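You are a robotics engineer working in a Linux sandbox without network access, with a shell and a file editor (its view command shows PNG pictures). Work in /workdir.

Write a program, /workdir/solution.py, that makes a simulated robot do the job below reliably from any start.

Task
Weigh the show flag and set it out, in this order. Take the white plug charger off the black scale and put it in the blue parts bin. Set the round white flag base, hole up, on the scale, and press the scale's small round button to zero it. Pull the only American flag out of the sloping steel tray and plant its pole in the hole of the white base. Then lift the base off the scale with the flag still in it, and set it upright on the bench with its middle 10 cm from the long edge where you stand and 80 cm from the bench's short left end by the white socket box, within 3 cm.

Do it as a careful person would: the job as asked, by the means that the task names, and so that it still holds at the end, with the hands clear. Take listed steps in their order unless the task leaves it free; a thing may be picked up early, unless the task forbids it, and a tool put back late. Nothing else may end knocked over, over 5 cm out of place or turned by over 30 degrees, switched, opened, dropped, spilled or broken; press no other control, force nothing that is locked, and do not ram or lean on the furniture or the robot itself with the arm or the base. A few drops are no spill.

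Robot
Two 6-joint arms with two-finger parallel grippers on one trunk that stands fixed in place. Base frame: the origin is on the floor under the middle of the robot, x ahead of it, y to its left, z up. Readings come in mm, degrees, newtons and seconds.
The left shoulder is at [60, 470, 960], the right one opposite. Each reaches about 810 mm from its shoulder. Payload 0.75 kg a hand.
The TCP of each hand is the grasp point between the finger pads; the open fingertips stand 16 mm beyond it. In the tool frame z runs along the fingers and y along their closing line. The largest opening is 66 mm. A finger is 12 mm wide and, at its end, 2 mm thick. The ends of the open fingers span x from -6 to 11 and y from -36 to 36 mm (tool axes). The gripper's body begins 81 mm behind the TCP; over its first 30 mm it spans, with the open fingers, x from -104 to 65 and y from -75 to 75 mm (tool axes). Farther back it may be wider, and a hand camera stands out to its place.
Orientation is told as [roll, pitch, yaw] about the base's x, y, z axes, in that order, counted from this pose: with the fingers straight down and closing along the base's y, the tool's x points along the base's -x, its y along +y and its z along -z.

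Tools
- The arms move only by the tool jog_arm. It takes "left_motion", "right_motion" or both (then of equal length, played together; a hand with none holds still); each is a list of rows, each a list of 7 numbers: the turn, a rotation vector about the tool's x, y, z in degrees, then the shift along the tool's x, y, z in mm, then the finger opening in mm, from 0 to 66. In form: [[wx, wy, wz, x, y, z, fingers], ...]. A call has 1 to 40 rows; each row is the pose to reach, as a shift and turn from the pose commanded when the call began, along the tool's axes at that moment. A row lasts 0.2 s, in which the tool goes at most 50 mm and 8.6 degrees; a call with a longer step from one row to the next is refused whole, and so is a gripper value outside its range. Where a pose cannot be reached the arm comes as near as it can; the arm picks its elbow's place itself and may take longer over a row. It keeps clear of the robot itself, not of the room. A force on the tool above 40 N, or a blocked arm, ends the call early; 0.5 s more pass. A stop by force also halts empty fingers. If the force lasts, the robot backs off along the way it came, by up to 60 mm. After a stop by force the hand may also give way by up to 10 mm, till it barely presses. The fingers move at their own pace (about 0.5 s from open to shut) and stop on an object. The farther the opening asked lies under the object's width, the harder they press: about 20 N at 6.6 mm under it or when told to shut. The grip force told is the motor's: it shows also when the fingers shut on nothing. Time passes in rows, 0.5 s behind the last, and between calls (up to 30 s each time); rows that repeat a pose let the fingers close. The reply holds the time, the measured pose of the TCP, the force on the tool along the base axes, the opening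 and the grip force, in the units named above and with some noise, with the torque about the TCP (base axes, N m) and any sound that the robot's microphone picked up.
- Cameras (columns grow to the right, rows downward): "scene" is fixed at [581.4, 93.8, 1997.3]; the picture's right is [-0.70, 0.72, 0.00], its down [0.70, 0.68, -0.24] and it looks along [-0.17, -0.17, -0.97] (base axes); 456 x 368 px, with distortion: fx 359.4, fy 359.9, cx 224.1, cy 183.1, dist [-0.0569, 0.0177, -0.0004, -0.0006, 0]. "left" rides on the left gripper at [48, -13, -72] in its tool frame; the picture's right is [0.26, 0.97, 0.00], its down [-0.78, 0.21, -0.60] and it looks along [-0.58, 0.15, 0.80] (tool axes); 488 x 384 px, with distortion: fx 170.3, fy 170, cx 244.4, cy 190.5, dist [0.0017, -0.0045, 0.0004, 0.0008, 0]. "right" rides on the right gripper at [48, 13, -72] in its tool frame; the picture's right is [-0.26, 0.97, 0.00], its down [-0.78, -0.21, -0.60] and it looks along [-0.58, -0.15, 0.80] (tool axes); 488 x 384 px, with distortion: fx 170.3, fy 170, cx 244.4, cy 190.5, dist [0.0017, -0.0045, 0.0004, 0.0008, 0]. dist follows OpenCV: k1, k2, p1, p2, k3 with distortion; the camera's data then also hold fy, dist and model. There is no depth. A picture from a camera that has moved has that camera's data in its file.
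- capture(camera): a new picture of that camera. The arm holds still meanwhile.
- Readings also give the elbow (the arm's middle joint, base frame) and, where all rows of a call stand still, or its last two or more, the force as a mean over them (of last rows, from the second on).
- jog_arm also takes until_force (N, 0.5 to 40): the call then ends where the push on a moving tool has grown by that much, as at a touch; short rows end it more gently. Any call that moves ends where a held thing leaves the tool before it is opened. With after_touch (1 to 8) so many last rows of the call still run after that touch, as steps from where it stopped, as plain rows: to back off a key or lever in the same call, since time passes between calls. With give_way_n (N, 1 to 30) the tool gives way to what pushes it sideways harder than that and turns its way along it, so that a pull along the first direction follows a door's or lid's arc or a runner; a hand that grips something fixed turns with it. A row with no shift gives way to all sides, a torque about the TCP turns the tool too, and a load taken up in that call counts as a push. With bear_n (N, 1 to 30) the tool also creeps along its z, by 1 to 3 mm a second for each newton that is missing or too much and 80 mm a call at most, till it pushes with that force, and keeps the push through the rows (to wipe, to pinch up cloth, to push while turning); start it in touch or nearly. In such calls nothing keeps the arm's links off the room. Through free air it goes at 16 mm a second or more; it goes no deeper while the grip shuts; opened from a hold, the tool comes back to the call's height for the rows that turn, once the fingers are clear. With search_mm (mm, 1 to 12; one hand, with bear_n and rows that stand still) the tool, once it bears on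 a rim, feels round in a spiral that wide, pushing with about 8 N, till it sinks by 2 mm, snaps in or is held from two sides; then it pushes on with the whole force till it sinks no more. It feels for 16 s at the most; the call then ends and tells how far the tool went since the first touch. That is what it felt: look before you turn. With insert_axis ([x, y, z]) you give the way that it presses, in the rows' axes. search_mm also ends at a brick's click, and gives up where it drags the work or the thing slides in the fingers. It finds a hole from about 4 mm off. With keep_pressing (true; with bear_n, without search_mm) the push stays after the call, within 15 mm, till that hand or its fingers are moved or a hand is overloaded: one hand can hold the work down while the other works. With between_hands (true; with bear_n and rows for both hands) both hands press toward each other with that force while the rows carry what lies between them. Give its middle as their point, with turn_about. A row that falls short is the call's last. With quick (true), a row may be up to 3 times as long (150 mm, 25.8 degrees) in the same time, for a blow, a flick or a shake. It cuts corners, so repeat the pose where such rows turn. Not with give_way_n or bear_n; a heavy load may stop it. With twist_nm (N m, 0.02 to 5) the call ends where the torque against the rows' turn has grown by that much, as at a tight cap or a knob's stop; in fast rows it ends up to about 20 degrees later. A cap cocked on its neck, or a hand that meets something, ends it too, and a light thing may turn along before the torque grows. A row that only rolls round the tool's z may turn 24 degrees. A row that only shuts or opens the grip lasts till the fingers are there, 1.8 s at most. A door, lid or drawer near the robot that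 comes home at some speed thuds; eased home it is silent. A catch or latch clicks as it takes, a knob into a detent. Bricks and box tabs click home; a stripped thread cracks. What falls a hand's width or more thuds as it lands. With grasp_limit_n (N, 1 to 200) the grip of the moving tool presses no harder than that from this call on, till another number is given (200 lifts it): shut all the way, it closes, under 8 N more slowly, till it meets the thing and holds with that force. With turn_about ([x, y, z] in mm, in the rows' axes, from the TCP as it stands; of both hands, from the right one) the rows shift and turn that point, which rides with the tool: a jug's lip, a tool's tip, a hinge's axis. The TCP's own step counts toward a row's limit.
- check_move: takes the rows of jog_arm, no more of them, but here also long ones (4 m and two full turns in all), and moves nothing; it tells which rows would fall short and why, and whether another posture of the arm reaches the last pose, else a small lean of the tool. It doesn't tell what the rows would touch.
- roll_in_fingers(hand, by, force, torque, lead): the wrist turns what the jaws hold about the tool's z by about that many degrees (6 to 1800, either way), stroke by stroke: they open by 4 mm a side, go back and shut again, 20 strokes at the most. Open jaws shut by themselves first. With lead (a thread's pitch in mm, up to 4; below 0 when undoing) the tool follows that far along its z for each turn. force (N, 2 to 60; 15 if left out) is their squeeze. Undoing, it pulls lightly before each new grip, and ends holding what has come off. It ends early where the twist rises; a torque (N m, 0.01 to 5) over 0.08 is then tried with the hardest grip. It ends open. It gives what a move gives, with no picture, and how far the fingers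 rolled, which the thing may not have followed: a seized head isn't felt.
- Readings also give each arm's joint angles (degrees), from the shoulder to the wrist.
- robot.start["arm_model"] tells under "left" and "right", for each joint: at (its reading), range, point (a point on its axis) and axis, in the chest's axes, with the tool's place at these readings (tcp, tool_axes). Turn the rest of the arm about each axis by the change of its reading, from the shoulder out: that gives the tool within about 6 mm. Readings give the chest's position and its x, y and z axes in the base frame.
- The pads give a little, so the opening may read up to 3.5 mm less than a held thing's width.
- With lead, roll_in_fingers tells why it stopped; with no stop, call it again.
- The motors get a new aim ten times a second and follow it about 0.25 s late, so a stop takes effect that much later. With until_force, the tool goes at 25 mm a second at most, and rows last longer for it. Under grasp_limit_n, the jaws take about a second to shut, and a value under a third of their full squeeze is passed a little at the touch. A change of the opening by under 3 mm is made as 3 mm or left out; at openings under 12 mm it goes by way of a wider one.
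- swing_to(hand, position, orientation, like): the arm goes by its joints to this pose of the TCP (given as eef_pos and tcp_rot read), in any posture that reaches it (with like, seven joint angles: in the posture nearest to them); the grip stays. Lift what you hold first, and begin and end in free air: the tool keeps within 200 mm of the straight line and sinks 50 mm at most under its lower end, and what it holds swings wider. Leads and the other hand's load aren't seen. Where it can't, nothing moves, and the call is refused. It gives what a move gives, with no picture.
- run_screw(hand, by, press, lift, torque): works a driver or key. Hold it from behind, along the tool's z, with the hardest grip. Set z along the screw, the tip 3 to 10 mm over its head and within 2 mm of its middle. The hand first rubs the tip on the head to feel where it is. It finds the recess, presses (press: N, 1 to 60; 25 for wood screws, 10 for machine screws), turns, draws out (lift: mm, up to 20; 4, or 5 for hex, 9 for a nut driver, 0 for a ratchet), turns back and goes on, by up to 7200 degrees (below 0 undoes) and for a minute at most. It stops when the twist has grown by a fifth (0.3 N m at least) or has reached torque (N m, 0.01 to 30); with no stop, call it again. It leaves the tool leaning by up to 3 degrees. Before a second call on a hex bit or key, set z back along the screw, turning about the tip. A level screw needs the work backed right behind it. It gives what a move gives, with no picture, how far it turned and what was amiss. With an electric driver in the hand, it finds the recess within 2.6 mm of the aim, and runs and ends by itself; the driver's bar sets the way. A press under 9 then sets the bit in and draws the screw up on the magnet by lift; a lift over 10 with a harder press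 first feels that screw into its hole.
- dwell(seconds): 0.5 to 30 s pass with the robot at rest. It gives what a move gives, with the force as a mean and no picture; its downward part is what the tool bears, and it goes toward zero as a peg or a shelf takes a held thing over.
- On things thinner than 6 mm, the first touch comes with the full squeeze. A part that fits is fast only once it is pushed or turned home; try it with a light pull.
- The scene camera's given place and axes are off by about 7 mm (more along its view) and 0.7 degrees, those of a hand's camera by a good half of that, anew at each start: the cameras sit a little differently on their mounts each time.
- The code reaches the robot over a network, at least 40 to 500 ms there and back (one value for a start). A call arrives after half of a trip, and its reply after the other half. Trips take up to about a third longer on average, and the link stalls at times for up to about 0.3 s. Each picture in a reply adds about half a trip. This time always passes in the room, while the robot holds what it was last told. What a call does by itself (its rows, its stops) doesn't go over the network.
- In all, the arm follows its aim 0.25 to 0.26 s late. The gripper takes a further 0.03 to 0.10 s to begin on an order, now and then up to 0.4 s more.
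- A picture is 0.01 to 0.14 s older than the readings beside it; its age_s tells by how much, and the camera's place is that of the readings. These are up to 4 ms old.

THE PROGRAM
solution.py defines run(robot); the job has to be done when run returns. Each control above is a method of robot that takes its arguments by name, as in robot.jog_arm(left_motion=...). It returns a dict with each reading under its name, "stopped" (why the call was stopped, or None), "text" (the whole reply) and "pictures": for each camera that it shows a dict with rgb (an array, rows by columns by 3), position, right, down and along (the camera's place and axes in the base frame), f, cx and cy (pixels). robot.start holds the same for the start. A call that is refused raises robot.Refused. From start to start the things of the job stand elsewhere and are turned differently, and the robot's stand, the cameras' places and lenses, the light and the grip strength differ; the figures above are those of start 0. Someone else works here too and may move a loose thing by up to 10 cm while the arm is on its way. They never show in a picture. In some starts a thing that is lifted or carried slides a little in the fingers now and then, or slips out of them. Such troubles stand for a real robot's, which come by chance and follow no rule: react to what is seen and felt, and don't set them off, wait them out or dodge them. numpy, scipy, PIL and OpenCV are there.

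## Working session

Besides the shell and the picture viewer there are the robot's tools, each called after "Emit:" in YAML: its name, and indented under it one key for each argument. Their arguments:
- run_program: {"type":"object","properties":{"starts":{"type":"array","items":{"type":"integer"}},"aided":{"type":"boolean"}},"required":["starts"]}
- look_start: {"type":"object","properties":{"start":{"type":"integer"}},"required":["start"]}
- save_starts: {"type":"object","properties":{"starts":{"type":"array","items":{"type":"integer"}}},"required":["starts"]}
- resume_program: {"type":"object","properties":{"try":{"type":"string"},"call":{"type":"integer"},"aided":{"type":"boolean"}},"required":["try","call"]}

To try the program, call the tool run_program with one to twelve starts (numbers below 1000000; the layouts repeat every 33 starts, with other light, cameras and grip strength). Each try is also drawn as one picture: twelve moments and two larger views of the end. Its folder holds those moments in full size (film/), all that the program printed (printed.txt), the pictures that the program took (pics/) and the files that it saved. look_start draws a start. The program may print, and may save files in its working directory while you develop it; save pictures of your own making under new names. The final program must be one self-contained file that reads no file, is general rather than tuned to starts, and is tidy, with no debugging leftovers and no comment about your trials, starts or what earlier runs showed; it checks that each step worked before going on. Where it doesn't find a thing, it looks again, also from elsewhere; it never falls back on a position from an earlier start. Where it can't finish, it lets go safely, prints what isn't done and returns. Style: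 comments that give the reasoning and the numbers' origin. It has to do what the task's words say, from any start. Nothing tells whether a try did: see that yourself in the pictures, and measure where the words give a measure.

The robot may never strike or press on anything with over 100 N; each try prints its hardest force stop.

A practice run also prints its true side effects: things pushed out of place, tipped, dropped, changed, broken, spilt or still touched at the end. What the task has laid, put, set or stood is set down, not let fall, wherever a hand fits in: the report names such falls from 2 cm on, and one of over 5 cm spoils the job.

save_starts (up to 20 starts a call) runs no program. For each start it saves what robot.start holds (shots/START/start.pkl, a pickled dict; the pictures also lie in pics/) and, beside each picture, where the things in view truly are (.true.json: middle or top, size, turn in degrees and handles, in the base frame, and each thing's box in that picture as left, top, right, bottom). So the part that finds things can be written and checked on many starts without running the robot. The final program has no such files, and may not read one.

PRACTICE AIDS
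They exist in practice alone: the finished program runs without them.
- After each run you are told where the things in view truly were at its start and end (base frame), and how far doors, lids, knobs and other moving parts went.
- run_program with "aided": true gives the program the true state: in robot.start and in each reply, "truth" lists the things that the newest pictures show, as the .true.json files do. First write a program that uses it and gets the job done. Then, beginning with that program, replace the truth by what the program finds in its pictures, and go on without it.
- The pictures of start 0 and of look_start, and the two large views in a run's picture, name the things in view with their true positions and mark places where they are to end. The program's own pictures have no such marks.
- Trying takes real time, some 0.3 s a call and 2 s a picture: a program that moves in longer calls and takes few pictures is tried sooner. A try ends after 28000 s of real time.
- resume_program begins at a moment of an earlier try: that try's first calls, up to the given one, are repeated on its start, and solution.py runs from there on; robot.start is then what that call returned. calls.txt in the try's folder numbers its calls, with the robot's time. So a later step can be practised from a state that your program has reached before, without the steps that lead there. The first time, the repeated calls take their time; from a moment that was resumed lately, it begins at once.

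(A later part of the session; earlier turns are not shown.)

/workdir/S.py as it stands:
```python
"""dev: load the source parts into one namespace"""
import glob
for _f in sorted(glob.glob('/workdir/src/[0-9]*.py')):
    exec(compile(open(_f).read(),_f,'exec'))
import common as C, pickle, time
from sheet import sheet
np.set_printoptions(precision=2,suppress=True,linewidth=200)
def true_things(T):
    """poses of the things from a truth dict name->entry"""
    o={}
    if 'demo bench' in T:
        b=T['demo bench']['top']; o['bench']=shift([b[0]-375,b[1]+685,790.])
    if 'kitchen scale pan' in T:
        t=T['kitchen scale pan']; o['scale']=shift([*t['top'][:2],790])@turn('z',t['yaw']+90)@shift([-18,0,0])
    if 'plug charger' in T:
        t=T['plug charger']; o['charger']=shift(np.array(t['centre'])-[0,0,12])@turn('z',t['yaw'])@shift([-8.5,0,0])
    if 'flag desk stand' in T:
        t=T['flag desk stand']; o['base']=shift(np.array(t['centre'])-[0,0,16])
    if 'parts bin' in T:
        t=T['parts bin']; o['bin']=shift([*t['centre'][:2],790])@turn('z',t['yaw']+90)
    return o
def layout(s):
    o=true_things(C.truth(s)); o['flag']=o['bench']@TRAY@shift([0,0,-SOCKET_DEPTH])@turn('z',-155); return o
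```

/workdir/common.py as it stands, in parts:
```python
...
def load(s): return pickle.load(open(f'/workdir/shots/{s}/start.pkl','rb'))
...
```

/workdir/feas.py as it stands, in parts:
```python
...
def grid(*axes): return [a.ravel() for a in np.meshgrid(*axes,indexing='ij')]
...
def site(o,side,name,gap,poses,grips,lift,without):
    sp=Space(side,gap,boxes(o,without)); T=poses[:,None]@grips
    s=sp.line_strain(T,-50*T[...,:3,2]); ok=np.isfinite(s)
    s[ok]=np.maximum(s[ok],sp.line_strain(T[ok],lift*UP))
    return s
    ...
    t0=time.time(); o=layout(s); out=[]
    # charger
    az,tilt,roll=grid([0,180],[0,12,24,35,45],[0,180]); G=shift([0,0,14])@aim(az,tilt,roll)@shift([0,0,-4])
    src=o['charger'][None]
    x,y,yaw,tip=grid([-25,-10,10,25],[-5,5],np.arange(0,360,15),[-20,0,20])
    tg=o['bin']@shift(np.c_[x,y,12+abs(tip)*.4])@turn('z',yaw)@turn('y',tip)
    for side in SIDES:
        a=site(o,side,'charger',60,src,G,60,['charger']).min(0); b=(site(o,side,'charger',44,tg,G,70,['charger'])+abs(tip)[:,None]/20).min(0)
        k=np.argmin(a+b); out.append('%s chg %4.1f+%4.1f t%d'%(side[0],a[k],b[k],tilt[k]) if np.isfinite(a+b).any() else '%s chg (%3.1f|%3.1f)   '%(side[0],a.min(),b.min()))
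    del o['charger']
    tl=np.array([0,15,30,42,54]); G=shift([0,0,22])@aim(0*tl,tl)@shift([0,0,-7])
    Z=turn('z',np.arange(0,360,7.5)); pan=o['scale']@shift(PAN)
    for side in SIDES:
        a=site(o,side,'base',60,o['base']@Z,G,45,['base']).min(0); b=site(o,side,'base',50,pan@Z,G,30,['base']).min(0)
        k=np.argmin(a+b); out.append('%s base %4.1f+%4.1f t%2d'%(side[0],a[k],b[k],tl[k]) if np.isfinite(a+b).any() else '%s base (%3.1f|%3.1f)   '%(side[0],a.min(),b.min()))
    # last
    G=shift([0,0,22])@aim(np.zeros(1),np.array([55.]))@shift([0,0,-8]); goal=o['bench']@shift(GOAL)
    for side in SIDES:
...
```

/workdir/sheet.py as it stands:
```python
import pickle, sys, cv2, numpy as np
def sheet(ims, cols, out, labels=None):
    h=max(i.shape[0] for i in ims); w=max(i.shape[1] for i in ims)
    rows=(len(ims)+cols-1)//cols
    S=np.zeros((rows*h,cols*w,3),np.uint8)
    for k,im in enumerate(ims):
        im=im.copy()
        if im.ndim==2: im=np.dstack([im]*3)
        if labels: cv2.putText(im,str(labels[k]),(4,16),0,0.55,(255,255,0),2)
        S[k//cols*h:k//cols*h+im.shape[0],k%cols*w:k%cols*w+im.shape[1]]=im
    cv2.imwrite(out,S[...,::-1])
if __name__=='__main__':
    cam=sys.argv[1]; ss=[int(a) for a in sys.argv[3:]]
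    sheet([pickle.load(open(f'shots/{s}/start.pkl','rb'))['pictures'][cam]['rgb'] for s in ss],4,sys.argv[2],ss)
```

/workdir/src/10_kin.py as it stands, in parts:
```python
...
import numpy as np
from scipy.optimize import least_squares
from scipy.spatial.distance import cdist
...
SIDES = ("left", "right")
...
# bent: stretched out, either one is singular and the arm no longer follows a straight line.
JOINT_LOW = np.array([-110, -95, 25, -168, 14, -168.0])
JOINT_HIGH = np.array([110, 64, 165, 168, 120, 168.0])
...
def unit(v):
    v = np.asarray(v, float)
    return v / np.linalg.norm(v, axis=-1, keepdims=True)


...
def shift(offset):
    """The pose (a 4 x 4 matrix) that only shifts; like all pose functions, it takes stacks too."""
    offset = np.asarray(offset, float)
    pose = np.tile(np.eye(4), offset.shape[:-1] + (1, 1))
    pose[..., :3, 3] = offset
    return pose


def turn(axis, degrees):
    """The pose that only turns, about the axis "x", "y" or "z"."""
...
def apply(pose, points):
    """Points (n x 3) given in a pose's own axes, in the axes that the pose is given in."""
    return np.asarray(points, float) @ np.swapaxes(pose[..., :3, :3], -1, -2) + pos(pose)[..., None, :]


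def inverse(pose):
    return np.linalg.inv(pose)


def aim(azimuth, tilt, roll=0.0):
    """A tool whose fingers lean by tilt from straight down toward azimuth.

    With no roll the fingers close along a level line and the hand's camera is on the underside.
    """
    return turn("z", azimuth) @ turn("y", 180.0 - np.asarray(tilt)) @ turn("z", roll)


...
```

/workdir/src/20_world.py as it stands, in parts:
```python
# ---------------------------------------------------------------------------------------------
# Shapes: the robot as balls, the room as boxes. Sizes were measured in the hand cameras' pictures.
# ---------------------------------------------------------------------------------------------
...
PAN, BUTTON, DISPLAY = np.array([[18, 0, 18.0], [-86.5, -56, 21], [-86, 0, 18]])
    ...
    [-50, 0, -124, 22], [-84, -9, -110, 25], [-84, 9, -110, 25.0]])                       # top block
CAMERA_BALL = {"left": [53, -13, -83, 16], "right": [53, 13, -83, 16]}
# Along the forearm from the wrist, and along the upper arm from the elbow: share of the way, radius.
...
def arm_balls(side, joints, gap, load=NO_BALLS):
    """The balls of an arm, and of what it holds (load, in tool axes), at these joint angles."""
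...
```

```bash
cd /workdir && sed -i 's/CAMERA_BALL = {"left": \[53, -13, -83, 16\], "right": \[53, 13, -83, 16\]}/CAMERA_BALL = {"left": [53, -13, -80, 15], "right": [53, 13, -80, 15]}/' src/20_world.py && sed -i 's/JOINT_LOW = np.array(\[-110, -95, 25, -168, 14, -168.0\])/JOINT_LOW = np.array([-110, -95, 21, -168, 14, -168.0])/' src/10_kin.py && python - <<'E'
s=open('feas.py').read()
a=s.index("    # charger"); b=s.index("    # last")
s=s[:a]+'''    az,tilt,roll=grid([0,180],[0,12,24,35,45],[0,180]); G=shift([0,0,14])@aim(az,tilt,roll)@shift([0,0,-4])
    mis,al=grid([0,-10,10,-20,20,-30,30],[-6,0,6])
    src=o['charger']@shift(np.c_[al,0*al,0*al])@turn('z',mis)
    x,y,yaw,tip=grid([-25,-10,10,25],[0],np.arange(0,360,15),[-20,0,20])
    tg=o['bin']@shift(np.c_[x,y,12+abs(tip)*.4])@turn('z',yaw)@turn('y',tip)
    for side in SIDES:
        A=site(o,side,'charger',60,src,G,25,['charger'])+(mis[:,None]/15)**2+abs(al[:,None])/30; a=A.min(0); b=(site(o,side,'charger',44,tg,G,70,['charger'])+abs(tip)[:,None]/20).min(0)
        k=np.argmin(a+b); out.append('%s chg %4.1f+%4.1f t%2d m%3d'%(side[0],a[k],b[k],tilt[k],mis[A[:,k].argmin()]) if np.isfinite(a+b).any() else '%s chg (%3.1f|%3.1f)         '%(side[0],a.min(),b.min()))
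    del o['charger']
    tl=np.array([0,15,30,42,52,60]); G=shift([0,0,24])@aim(0*tl,tl)@shift([0,0,-8])
    Z=turn('z',np.arange(0,360,5)); pan=o['scale']@shift(PAN)
    for side in SIDES:
        a=site(o,side,'base',60,o['base']@Z,G,35,['base']).min(0); b=site(o,side,'base',50,pan@Z,G,30,['base']).min(0)
        k=np.argmin(a+b); out.append('%s base %4.1f+%4.1f t%2d'%(side[0],a[k],b[k],tl[k]) if np.isfinite(a+b).any() else '%s base (%3.1f|%3.1f)    '%(side[0],a.min(),b.min()))
'''+s[b:]
s=s.replace("G=shift([0,0,22])@aim(np.zeros(1),np.array([55.]))","G=shift([0,0,24])@aim(np.zeros(1),np.array([58.]))")
open('feas.py','w').write(s)
E
export OMP_NUM_THREADS=1 && python feas.py
```

```text
 0 l chg  1.1+ 1.9 t12 m  0|r chg (inf|inf)         |l base  0.4+ 0.4 t30|r base (1.8|inf)    |l end  0.6  0.6|r end  inf  0.6|l plant  0.2  0.2|r plant  inf  inf 2s
 1 l chg  1.2+ 1.8 t12 m  0|r chg (1.2|inf)         |l base (inf|0.3)    |r base  0.4+ 0.5 t42|l end  0.6  0.7|r end  0.6  0.7|l plant  0.2  0.2|r plant  0.2  0.2 2s
 2 l chg  1.1+ 1.8 t12 m  0|r chg (1.9|inf)         |l base (inf|0.3)    |r base  2.2+ 0.5 t52|l end  0.6  0.6|r end  0.6  0.7|l plant  0.2  0.3|r plant  0.2  0.2 2s
 3 l chg  1.0+ 1.9 t24 m  0|r chg (inf|inf)         |l base (inf|0.3)    |r base (0.7|inf)    |l end  0.7  0.6|r end  inf  0.6|l plant  0.3  0.3|r plant  inf  0.7 2s
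 4 l chg  1.2+ 1.8 t12 m  0|r chg (1.2|inf)         |l base (inf|0.4)    |r base  0.5+ 0.5 t42|l end  0.6  0.9|r end  0.6  0.8|l plant  0.2  0.2|r plant  0.2  0.2 2s
 5 l chg  1.4+ 1.9 t12 m  0|r chg (inf|inf)         |l base  0.5+ 0.4 t42|r base (0.3|inf)    |l end  0.6  0.6|r end  inf  0.6|l plant  0.2  0.2|r plant  inf  0.5 2s
 6 l chg  1.7+ 1.9 t24 m  0|r chg (1.2|inf)         |l base (inf|0.4)    |r base  0.3+ 0.4 t30|l end  0.6  0.9|r end  0.6  0.8|l plant  0.2  0.2|r plant  0.2  0.2 2s
 7 l chg  1.2+ 1.8 t12 m  0|r chg (1.3|inf)         |l base  0.4+ 0.4 t30|r base  0.5+ 0.5 t42|l end  0.6  0.7|r end  0.6  0.7|l plant  0.2  0.2|r plant  0.2  0.2 2s
 8 l chg  1.2+ 1.8 t35 m  0|r chg (inf|inf)         |l base  0.5+ 0.4 t42|r base (0.3|inf)    |l end  0.5  0.6|r end  inf  0.7|l plant  0.2  0.2|r plant  1.1  0.3 1s
 9 l chg (inf|2.8)         |r chg  0.9+ 2.4 t45 m  0|l base (inf|inf)    |r base  0.3+ 0.3 t15|l end  inf  inf|r end  0.6  0.9|l plant  inf  inf|r plant  0.2  0.2 1s
10 l chg  1.9+ 1.9 t24 m  0|r chg (inf|inf)         |l base (inf|0.4)    |r base (1.4|inf)    |l end  0.6  0.6|r end  inf  0.6|l plant  0.2  0.2|r plant  inf  1.7 1s
11 l chg (inf|2.7)         |r chg  1.1+ 1.9 t24 m  0|l base (inf|inf)    |r base  0.3+ 0.3 t 0|l end  inf  inf|r end  0.7  1.1|l plant  inf  inf|r plant  0.3  0.3 2s
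12 l chg  1.2+ 1.9 t45 m  0|r chg (1.5|inf)         |l base (inf|0.5)    |r base  0.4+ 0.5 t42|l end  0.5  0.8|r end  0.6  0.8|l plant  0.2  0.2|r plant  0.2  0.2 2s
13 l chg (inf|2.5)         |r chg  1.0+ 2.0 t35 m  0|l base (inf|inf)    |r base  0.2+ 0.3 t 0|l end  inf  inf|r end  0.7  1.1|l plant  inf  0.5|r plant  0.3  0.3 2s
14 l chg  1.7+ 1.9 t24 m  0|r chg (1.0|inf)         |l base (inf|0.4)    |r base  0.3+ 0.4 t30|l end  0.6  inf|r end  0.5  0.8|l plant  0.2  0.2|r plant  0.2  0.2 2s
15 l chg  1.8+ 1.9 t24 m  0|r chg (1.6|inf)         |l base (inf|0.4)    |r base  0.5+ 0.5 t42|l end  0.6  inf|r end  0.6  0.7|l plant  0.2  0.2|r plant  0.2  0.2 1s
16 l chg  1.7+ 1.9 t24 m  0|r chg (inf|inf)         |l base (inf|0.4)    |r base (0.5|inf)    |l end  0.6  0.6|r end  inf  0.6|l plant  0.2  0.2|r plant  inf  1.0 1s
17 l chg  3.2+ 1.9 t45 m 10|r chg (inf|inf)         |l base (inf|0.5)    |r base (0.4|inf)    |l end  0.6  0.7|r end  inf  0.7|l plant  0.2  0.2|r plant  inf  0.4 2s
18 l chg (inf|1.8)         |r chg (2.3|inf)         |l base (inf|0.5)    |r base  0.5+ 0.5 t42|l end  0.7  0.8|r end  0.7  0.7|l plant  0.2  0.2|r plant  0.2  0.2 2s
19 l chg  1.1+ 1.9 t12 m  0|r chg (inf|inf)         |l base  0.5+ 0.5 t42|r base  0.5+ 1.0 t52|l end  0.7  0.6|r end  1.1  0.6|l plant  0.2  0.3|r plant  0.5  0.3 2s
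20 l chg  2.4+ 4.0 t24 m 10|r chg (inf|inf)         |l base  0.6+ 0.5 t52|r base (0.5|inf)    |l end  0.6  0.6|r end  inf  0.6|l plant  0.2  0.2|r plant  inf  inf 1s
21 l chg  2.1+ 1.8 t35 m  0|r chg (1.4|inf)         |l base (inf|0.4)    |r base  0.4+ 0.5 t30|l end  0.6  0.9|r end  0.6  0.8|l plant  0.2  0.2|r plant  0.2  0.2 2s
22 l chg  1.1+ 1.9 t24 m  0|r chg (inf|inf)         |l base  0.6+ 0.5 t42|r base (0.5|inf)    |l end  0.7  0.6|r end  inf  0.6|l plant  0.2  0.3|r plant  inf  0.4 2s
23 l chg (inf|2.0)         |r chg (0.9|inf)         |l base (inf|inf)    |r base  0.3+ 0.4 t15|l end  inf  inf|r end  0.6  1.0|l plant  0.6  0.3|r plant  0.2  0.2 1s
24 l chg  2.7+ 1.9 t24 m 10|r chg (1.6|inf)         |l base (inf|0.5)    |r base  0.5+ 0.5 t42|l end  0.6  0.8|r end  0.6  0.8|l plant  0.2  0.2|r plant  0.2  0.2 1s
25 l chg  2.8+ 1.9 t24 m 10|r chg (1.6|inf)         |l base (inf|0.5)    |r base  0.4+ 0.5 t42|l end  0.6  0.8|r end  0.6  0.8|l plant  0.2  0.2|r plant  0.2  0.2 2s
26 l chg  1.1+ 1.9 t24 m  0|r chg (inf|inf)         |l base  0.3+ 0.3 t15|r base (0.3|inf)    |l end  0.7  0.6|r end  inf  0.6|l plant  0.2  0.3|r plant  inf  inf 2s
27 l chg  1.2+ 1.8 t12 m  0|r chg (inf|inf)         |l base (inf|0.4)    |r base (0.3|inf)    |l end  0.6  0.7|r end  inf  0.6|l plant  0.2  0.2|r plant  0.7  0.3 2s
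28 l chg (inf|3.4)         |r chg  1.1+ 2.3 t35 m  0|l base (inf|inf)    |r base  0.3+ 0.4 t15|l end  inf  inf|r end  0.5  0.9|l plant  inf  inf|r plant  0.2  0.2 1s
29 l chg  2.4+ 1.9 t35 m 10|r chg (1.4|inf)         |l base (inf|0.5)    |r base  0.4+ 0.4 t30|l end  0.7  inf|r end  0.5  0.8|l plant  0.2  0.2|r plant  0.2  0.2 1s
30 l chg  4.1+ 1.9 t24 m 20|r chg (1.0|inf)         |l base (inf|0.5)    |r base  0.4+ 0.4 t30|l end  0.6  inf|r end  0.6  1.0|l plant  0.2  0.2|r plant  0.2  0.2 1s
31 l chg  1.1+ 1.8 t12 m  0|r chg (1.2|inf)         |l base (inf|0.3)    |r base  0.5+ 0.5 t42|l end  0.6  0.7|r end  0.6  0.7|l plant  0.2  0.2|r plant  0.2  0.2 2s
32 l chg  1.0+ 2.0 t 0 m  0|r chg (inf|inf)         |l base  0.6+ 0.5 t42|r base  0.8+ 2.3 t60|l end  0.7  0.6|r end  inf  0.6|l plant  0.2  0.3|r plant  0.6  0.3 2s
```

```bash
cd /workdir/src
cat > 30_view.py <<'E'
# ---------------------------------------------------------------------------------------------
# Pictures
# ---------------------------------------------------------------------------------------------

def read_joints(reply, side):
    """The six joint angles as the motors tell them; the reading has a dummy in third place."""
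    return np.delete(np.array(reply[side + "_joint angles"], float), 2) * SENSE[side]


def read_pose(reply, side):
    """The tool's pose as the motors tell it."""
    pose = shift(reply[side + "_eef_pos"])
    pose[:3, :3] = Rotation.from_euler("xyz", reply[side + "_tcp_rot"], degrees=True).as_matrix()
    return pose @ aim(0, 0)


class View:
    """One picture with its camera's data, and which of its pixels the robot itself hides."""

    def __init__(self, camera, picture, reply):
        self.camera = camera
        self.rgb = np.asarray(picture["rgb"], np.uint8)
        self.log_rgb = np.log(self.rgb.astype(np.float32) + 8)     # in which the light's level cancels
        self.focal = np.array([picture["f"], picture.get("fy", picture["f"])], float)
        self.centre = np.array([picture["cx"], picture["cy"]], float)
        self.distortion = np.array(picture.get("dist", np.zeros(5)), float)
        self.told_pose = shift(picture["position"])
        self.told_pose[:3, :3] = Rotation.from_matrix(
            np.array([picture["right"], picture["down"], picture["along"]], float).T).as_matrix()
        self.pose = self.told_pose
        self.joints = read_joints(reply, camera) if camera in SIDES else None
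        self.free_depth = np.full(self.rgb.shape[:2], np.inf, np.float32)
        for side in SIDES:
            if side == camera:
                self._hide_fingers(read_pose(reply, side), reply[side + "_finger_gap"])
            else:
                self._hide_balls(arm_balls(side, read_joints(reply, side), reply[side + "_finger_gap"]))

    def _hide_balls(self, balls):
        pixels, depths = self.project(balls[:, :3])
        for k in np.argsort(-depths):
            if depths[k] > 2 * balls[k, 3] and np.isfinite(pixels[k]).all():
                radius = self.focal[0] * (balls[k, 3] + 6) / depths[k]
                cv2.circle(self.free_depth, pixels[k].astype(int).tolist(), int(radius) + 1, float(depths[k]), -1)

    def _hide_fingers(self, tool, gap):
        # Each row: z, the span in x and the thickness of a finger, with 3 mm for the camera's error.
        sections = ((19, (-8, 12), 5), (-52, (-16, 34), 20))
        for sense in (-1, 1):
            corners = [[x, sense * (gap / 2 + y), z] for z, xs, thick in sections for x in xs for y in (-2, thick)]
            seen = apply(inverse(self.pose) @ tool, corners)
            outline = self.centre + self.focal * seen[:, :2] / np.maximum(seen[:, 2:], 1)
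            cv2.fillConvexPoly(self.free_depth, cv2.convexHull(outline.astype(np.int32)), 0.0)

    def project(self, points):
        """Pixels and depths of points; NaN pixels for what is behind or far beside the camera."""
        seen = (np.asarray(points, float) - pos(self.pose)) @ self.pose[:3, :3]
        depth = seen[..., 2]
        x, y = (seen[..., k] / np.maximum(depth, 1e-3) for k in (0, 1))
        r2 = np.where((depth > 5) & (x * x + y * y < 4), x * x + y * y, np.nan)
        k1, k2, p1, p2, k3 = self.distortion
        radial = 1 + r2 * (k1 + r2 * (k2 + r2 * k3))
        bent = np.stack([x * radial + 2 * p1 * x * y + p2 * (r2 + 2 * x * x),
                         y * radial + p1 * (r2 + 2 * y * y) + 2 * p2 * x * y], -1)
        return self.centre + self.focal * bent, depth

    def sample(self, image, pixels, outside=np.nan):
        """The image's values at pixels (a two-dimensional array of them)."""
        places = np.nan_to_num(pixels, nan=-9).astype(np.float32)
        return cv2.remap(image, places, None, cv2.INTER_LINEAR, borderValue=(outside,) * 4)

    def sees(self, points):
        """Which points lie in the picture and are not hidden by the robot."""
        pixels, depth = self.project(points)
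        column, row = np.moveaxis(np.nan_to_num(pixels, nan=-9).round().astype(int), -1, 0)
        height, width = self.free_depth.shape
        inside = (column > 1) & (column < width - 2) & (row > 1) & (row < height - 2)
        return inside & (depth < self.free_depth[row * inside, column * inside])

    def look_up(self, points):
        """The log colours at a two-dimensional array of points; NaN where they are not seen."""
        colours = self.sample(self.log_rgb, self.project(points)[0])
        colours[~self.sees(points)] = np.nan
        return colours

    def bearings(self, points):
        """Unit vectors toward points, in the camera's own axes."""
        return unit((points - pos(self.pose)) @ self.pose[:3, :3])


def level_grid(x, y, z, step):
    """The points of a level rectangle; looked up in a view they give a picture as from above."""
    xs, ys = np.meshgrid(np.arange(x[0], x[1], step), np.arange(y[0], y[1], step), indexing="ij")
    return np.stack([xs, ys, np.full_like(xs, z)], -1)


def lightness(log_rgb):
    return log_rgb.mean(-1)


def blueness(log_rgb):
    return log_rgb[..., 2] - log_rgb[..., 0]


def find_bench(views):
    """The pose of the bench's near left corner, from the white edging all round it; or None.

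    The edging is a bright line with the brown top on one side and, at the ends, blue floor on
    the other. The bench stands square to the robot, so its outline is only shifted about.
    """
    step = 2.5
    grid = level_grid((150, 1350), (-1300, 1150), BENCH_TOP, step)
    lines = np.zeros((4,) + grid.shape[:2])
    for view in views:
        colours = view.look_up(grid)
        light, blue = lightness(colours), cv2.blur(blueness(colours), (3, 3))
        for k, (axis, inward) in enumerate(((0, 1), (0, -1), (1, -1), (1, 1))):
            inner, outer = (np.roll(light, -3 * way * inward, axis) for way in (1, -1))
            ridge = np.minimum(light - inner, light - outer + 0.1)
            floor = np.roll(blue, 4 * inward, axis) - np.roll(blue, -4 * inward, axis)
            line = np.clip(ridge / 0.3, 0, 1) * (0.4 + 0.6 * np.clip(floor / 0.3, 0, 1))
            lines[k] = np.fmax(lines[k], np.roll(line, -inward, axis))      # 2.5 from its middle to its side
    deep, long = np.round(BENCH_SIZE / step).astype(int)
    i, j = np.meshgrid(np.arange(grid.shape[0] - deep), np.arange(long, grid.shape[1]), indexing="ij")
    along_y, along_x = np.cumsum(lines[:2], 2), np.cumsum(lines[2:], 1)
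    near = along_y[0][i, j] - along_y[0][i, j - long * 2 // 3]              # the tray hides the rest
    far = along_y[1][i + deep, j] - along_y[1][i + deep, j - long]
    left = along_x[0][i + deep, j] - along_x[0][i, j]
    right = along_x[1][i + deep, j - long] - along_x[1][i + deep * 2 // 5, j - long]
    best = np.unravel_index(np.argmax(near + far + left + right), i.shape)
    if min(near[best] + far[best], left[best] + right[best]) * step < 40:
        return None
    return shift(grid[i[best], j[best]])


E
cd /workdir && cat > /tmp/a.py <<'E'
import sys; sys.path.insert(0,'/workdir')
from S import *
src=open('src/30_view.py').read().replace("    if min(near[best]","    print([int(a[best]*step) for a in (near,far,left,right)],end=' ')\n    if min(near[best]")
exec(src)
for s in range(40):
    d=C.load(s); v=View('scene',d['pictures']['scene'],d); t=time.time(); b=find_bench([v])
    print(s,None if b is None else pos(b)-pos(layout(s)['bench']),'%.2f'%(time.time()-t))
E
python /tmp/a.py
```

```text
[519, 5, 0, 298] 0 [ 10.  -32.5   0. ] 0.24
[16, 441, 142, 2] 1 [  17.5 -457.5    0. ] 0.12
[511, 4, 0, 347] 2 [-25. -30.   0.] 0.10
[465, 3, 67, 0] 3 [ -12.5 -442.5    0. ] 0.12
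[598, 0, 0, 269] 4 [ -2.5 -12.5   0. ] 0.11
[23, 1029, 141, 0] 5 [35.  12.5  0. ] 0.11
[565, 3, 16, 130] 6 [-15.  -12.5   0. ] 0.11
[537, 14, 13, 13] 7 None 0.13
[766, 4, 0, 0] 8 None 0.18
[15, 577, 15, 290] 9 [22.5 -5.   0. ] 0.15
[8, 803, 0, 241] 10 [-12.5 -22.5   0. ] 0.10
[20, 568, 0, 293] 11 [-12.5   2.5   0. ] 0.12
[15, 375, 0, 204] 12 [ 45.  -12.5   0. ] 0.14
[19, 508, 0, 327] 13 [ 22.5 -30.    0. ] 0.11
[579, 4, 0, 190] 14 [17.5 -2.5  0. ] 0.11
[739, 6, 0, 8] 15 None 0.12
[12, 679, 0, 274] 16 [ 25.  -17.5   0. ] 0.12
[425, 4, 0, 327] 17 [ -7.5 -25.    0. ] 0.11
[577, 14, 28, 9] 18 None 0.10
[24, 673, 62, 0] 19 [  25. -460.    0.] 0.10
[378, 14, 3, 280] 20 [-20.  -32.5   0. ] 0.11
[532, 0, 138, 2] 21 [-15.   0.   0.] 0.10
[491, 8, 0, 279] 22 [-25.    2.5   0. ] 0.10
[519, 7, 13, 361] 23 [-10. -15.   0.] 0.10
[28, 1124, 0, 415] 24 [  0.  -22.5   0. ] 0.10
[608, 6, 0, 335] 25 [ 0.  -2.5  0. ] 0.10
[448, 0, 0, 304] 26 [ -2.5 -30.    0. ] 0.11
[23, 658, 47, 6] 27 [  22.5 -345.     0. ] 0.10
[4, 886, 393, 5] 28 [ 7.5 -2.5  0. ] 0.10
[583, 269, 237, 0] 29 [  0. -15.   0.] 0.10
[18, 471, 176, 4] 30 [-7.5 10.   0. ] 0.10
[538, 4, 73, 0] 31 [-12.5  27.5   0. ] 0.10
[21, 571, 0, 316] 32 [ -5.  -12.5   0. ] 0.10
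[519, 4, 1, 261] 33 [-17.5 -22.5   0. ] 0.11
[535, 0, 371, 4] 34 [ 0. 20.  0.] 0.12
[516, 0, 51, 0] 35 [ -15.  -452.5    0. ] 0.22
[16, 647, 0, 63] 36 [ 15. 180.   0.] 0.12
[517, 8, 13, 4] 37 None 0.11
[599, 8, 0, 336] 38 [ -7.5 -10.    0. ] 0.14
[536, 12, 0, 188] 39 [-12.5 -12.5   0. ] 0.12
```

```bash
cd /workdir && python - <<'E'
s=open('src/30_view.py').read()
a=s.index('def find_bench')
s=s[:a]+'''def find_bench(views, play):
    """The pose of the bench's near left corner, or None; play is how far the views may be off.

    Its sides show as a step from the brown top to white edging and, but for the near side where
    the frame may show, on to blue floor. The bench stands square to the robot.
    """
    step = 2.5
    grid = level_grid((150, 1350), (-1300, 1150), BENCH_TOP, step)
    colours = np.array([view.look_up(grid) for view in views])
    light, blue = lightness(colours), blueness(colours)
    sides = []
    for axis, inward in ((1, 1), (1, -1), (2, -1), (2, 1)):         # near, far, left, right
        def inside(image, distance):
            return np.roll(image, -inward * round(distance / step), axis)
        edging = np.minimum(inside(light, 2.5) - inside(light, 10), inside(light, 2.5) - inside(light, -5) + 0.3)
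        floor = inside(blue, -5) - inside(blue, 10)
        brown = np.abs(inside(blue, 10) - inside(blue, 30)) + np.abs(inside(light, 10) - inside(light, 30)) < 0.25
        line = np.nan_to_num(np.clip(edging / 0.4, 0, 1) + np.clip(floor / 0.5 - 0.2, 0, 1)) * brown
        sides.append(np.cumsum(line.max(0), 2 - axis) * step)
    deep, long = np.round(BENCH_SIZE / step).astype(int)
    i, j = np.meshgrid(np.arange(grid.shape[0] - deep), np.arange(long, grid.shape[1]), indexing="ij")
    near = sides[0][i, j] - sides[0][i, j - long * 2 // 3]          # the tray hides the rest
    far = sides[1][i + deep, j] - sides[1][i + deep, j - long]
    left = sides[2][i + deep, j] - sides[2][i, j]
    right = sides[3][i + deep, j - long] - sides[3][i + deep * 2 // 5, j - long]
    # The near and left sides set the corner; their opposites need to fit only within the play.
    size = 2 * round(play / step) + 1
    far, right = (0.6 * maximum_filter(side, size) + 0.1 * side for side in (far, right))
    best = np.unravel_index(np.argmax(near + far + left + right), i.shape)
    if min(near[best] + far[best], left[best] + right[best]) < 100:
        return None
    return shift(grid[i[best], j[best]])


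'''
open('src/30_view.py','w').write(s)
E
sed -i 's/^from scipy.optimize import least_squares/from scipy.ndimage import maximum_filter\nfrom scipy.optimize import least_squares/' src/10_kin.py; sed -i 's/find_bench(\[v\])/find_bench([v],25)/; s/a\[best\]\*step/a[best]/' /tmp/a.py; python /tmp/a.py
```

```text
[1064, 414, 0, 398] 0 [  7.5 -30.    0. ] 0.16
[920, 1028, 6, 436] 1 [-2.5 -2.5  0. ] 0.13
[690, 212, 623, 480] 2 [-25. -25.   0.] 0.12
[744, 125, 301, 448] 3 [-12.5  17.5   0. ] 0.12
[594, 0, 0, 428] 4 [ -2.5 -12.5   0. ] 0.12
[1029, 1053, 375, 0] 5 [10.  12.5  0. ] 0.11
[983, 81, 85, 163] 6 [-12.5 -30.    0. ] 0.12
[711, 436, 0, 235] 7 [  5. -20.   0.] 0.11
[1185, 559, 0, 356] 8 [  7.5 -22.5   0. ] 0.13
[524, 788, 406, 316] 9 [ 2.5 20.   0. ] 0.11
[1168, 1090, 0, 385] 10 [-27.5 -20.    0. ] 0.12
[928, 1014, 0, 382] 11 [-25.   5.   0.] 0.15
[590, 617, 0, 329] 12 [ 15.  -12.5   0. ] 0.16
[814, 836, 0, 369] 13 [  2.5 -27.5   0. ] 0.17
[909, 552, 0, 231] 14 [ 17.5 -27.5   0. ] 0.13
[1140, 463, 0, 285] 15 [-17.5 -27.5   0. ] 0.14
[983, 974, 0, 378] 16 [  2.5 -15.    0. ] 0.12
[991, 573, 0, 452] 17 [ -7.5 -25.    0. ] 0.11
[1008, 466, 0, 381] 18 [-10.  10.   0.] 0.12
[821, 820, 0, 514] 19 [ 5. -5.  0.] 0.12
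[617, 392, 4, 328] 20 [-20.  -32.5   0. ] 0.12
[822, 19, 259, 126] 21 [-15.   -2.5   0. ] 0.11
[604, 340, 187, 346] 22 [-25.   22.5   0. ] 0.11
[789, 543, 377, 423] 23 [-7.5 12.5  0. ] 0.11
[980, 1571, 726, 501] 24 [-15.   0.   0.] 0.11
[941, 314, 790, 427] 25 [ 0.  17.5  0. ] 0.12
[682, 3, 76, 409] 26 [ -5.  -42.5   0. ] 0.25
[806, 990, 0, 315] 27 [  5.  -22.5   0. ] 0.11
[668, 1089, 605, 349] 28 [-2.5 -5.   0. ] 0.11
[849, 347, 372, 235] 29 [  0. -15.   0.] 0.11
[580, 614, 371, 185] 30 [-15.    7.5   0. ] 0.11
[611, 280, 299, 256] 31 [-12.5  22.5   0. ] 0.11
[765, 907, 0, 415] 32 [-22.5 -10.    0. ] 0.10
[1017, 286, 178, 311] 33 [-17.5 -10.    0. ] 0.35
[754, 0, 665, 383] 34 [ 2.5 20.   0. ] 0.20
[548, 763, 21, 495] 35 [-15. -25.   0.] 0.12
[922, 832, 232, 437] 36 [-5.  -2.5  0. ] 0.12
[577, 503, 4, 198] 37 [-20.  -22.5   0. ] 0.11
[1174, 753, 0, 512] 38 [-7.5 -7.5  0. ] 0.11
[1285, 613, 609, 232] 39 [-12.5   5.    0. ] 0.11
```

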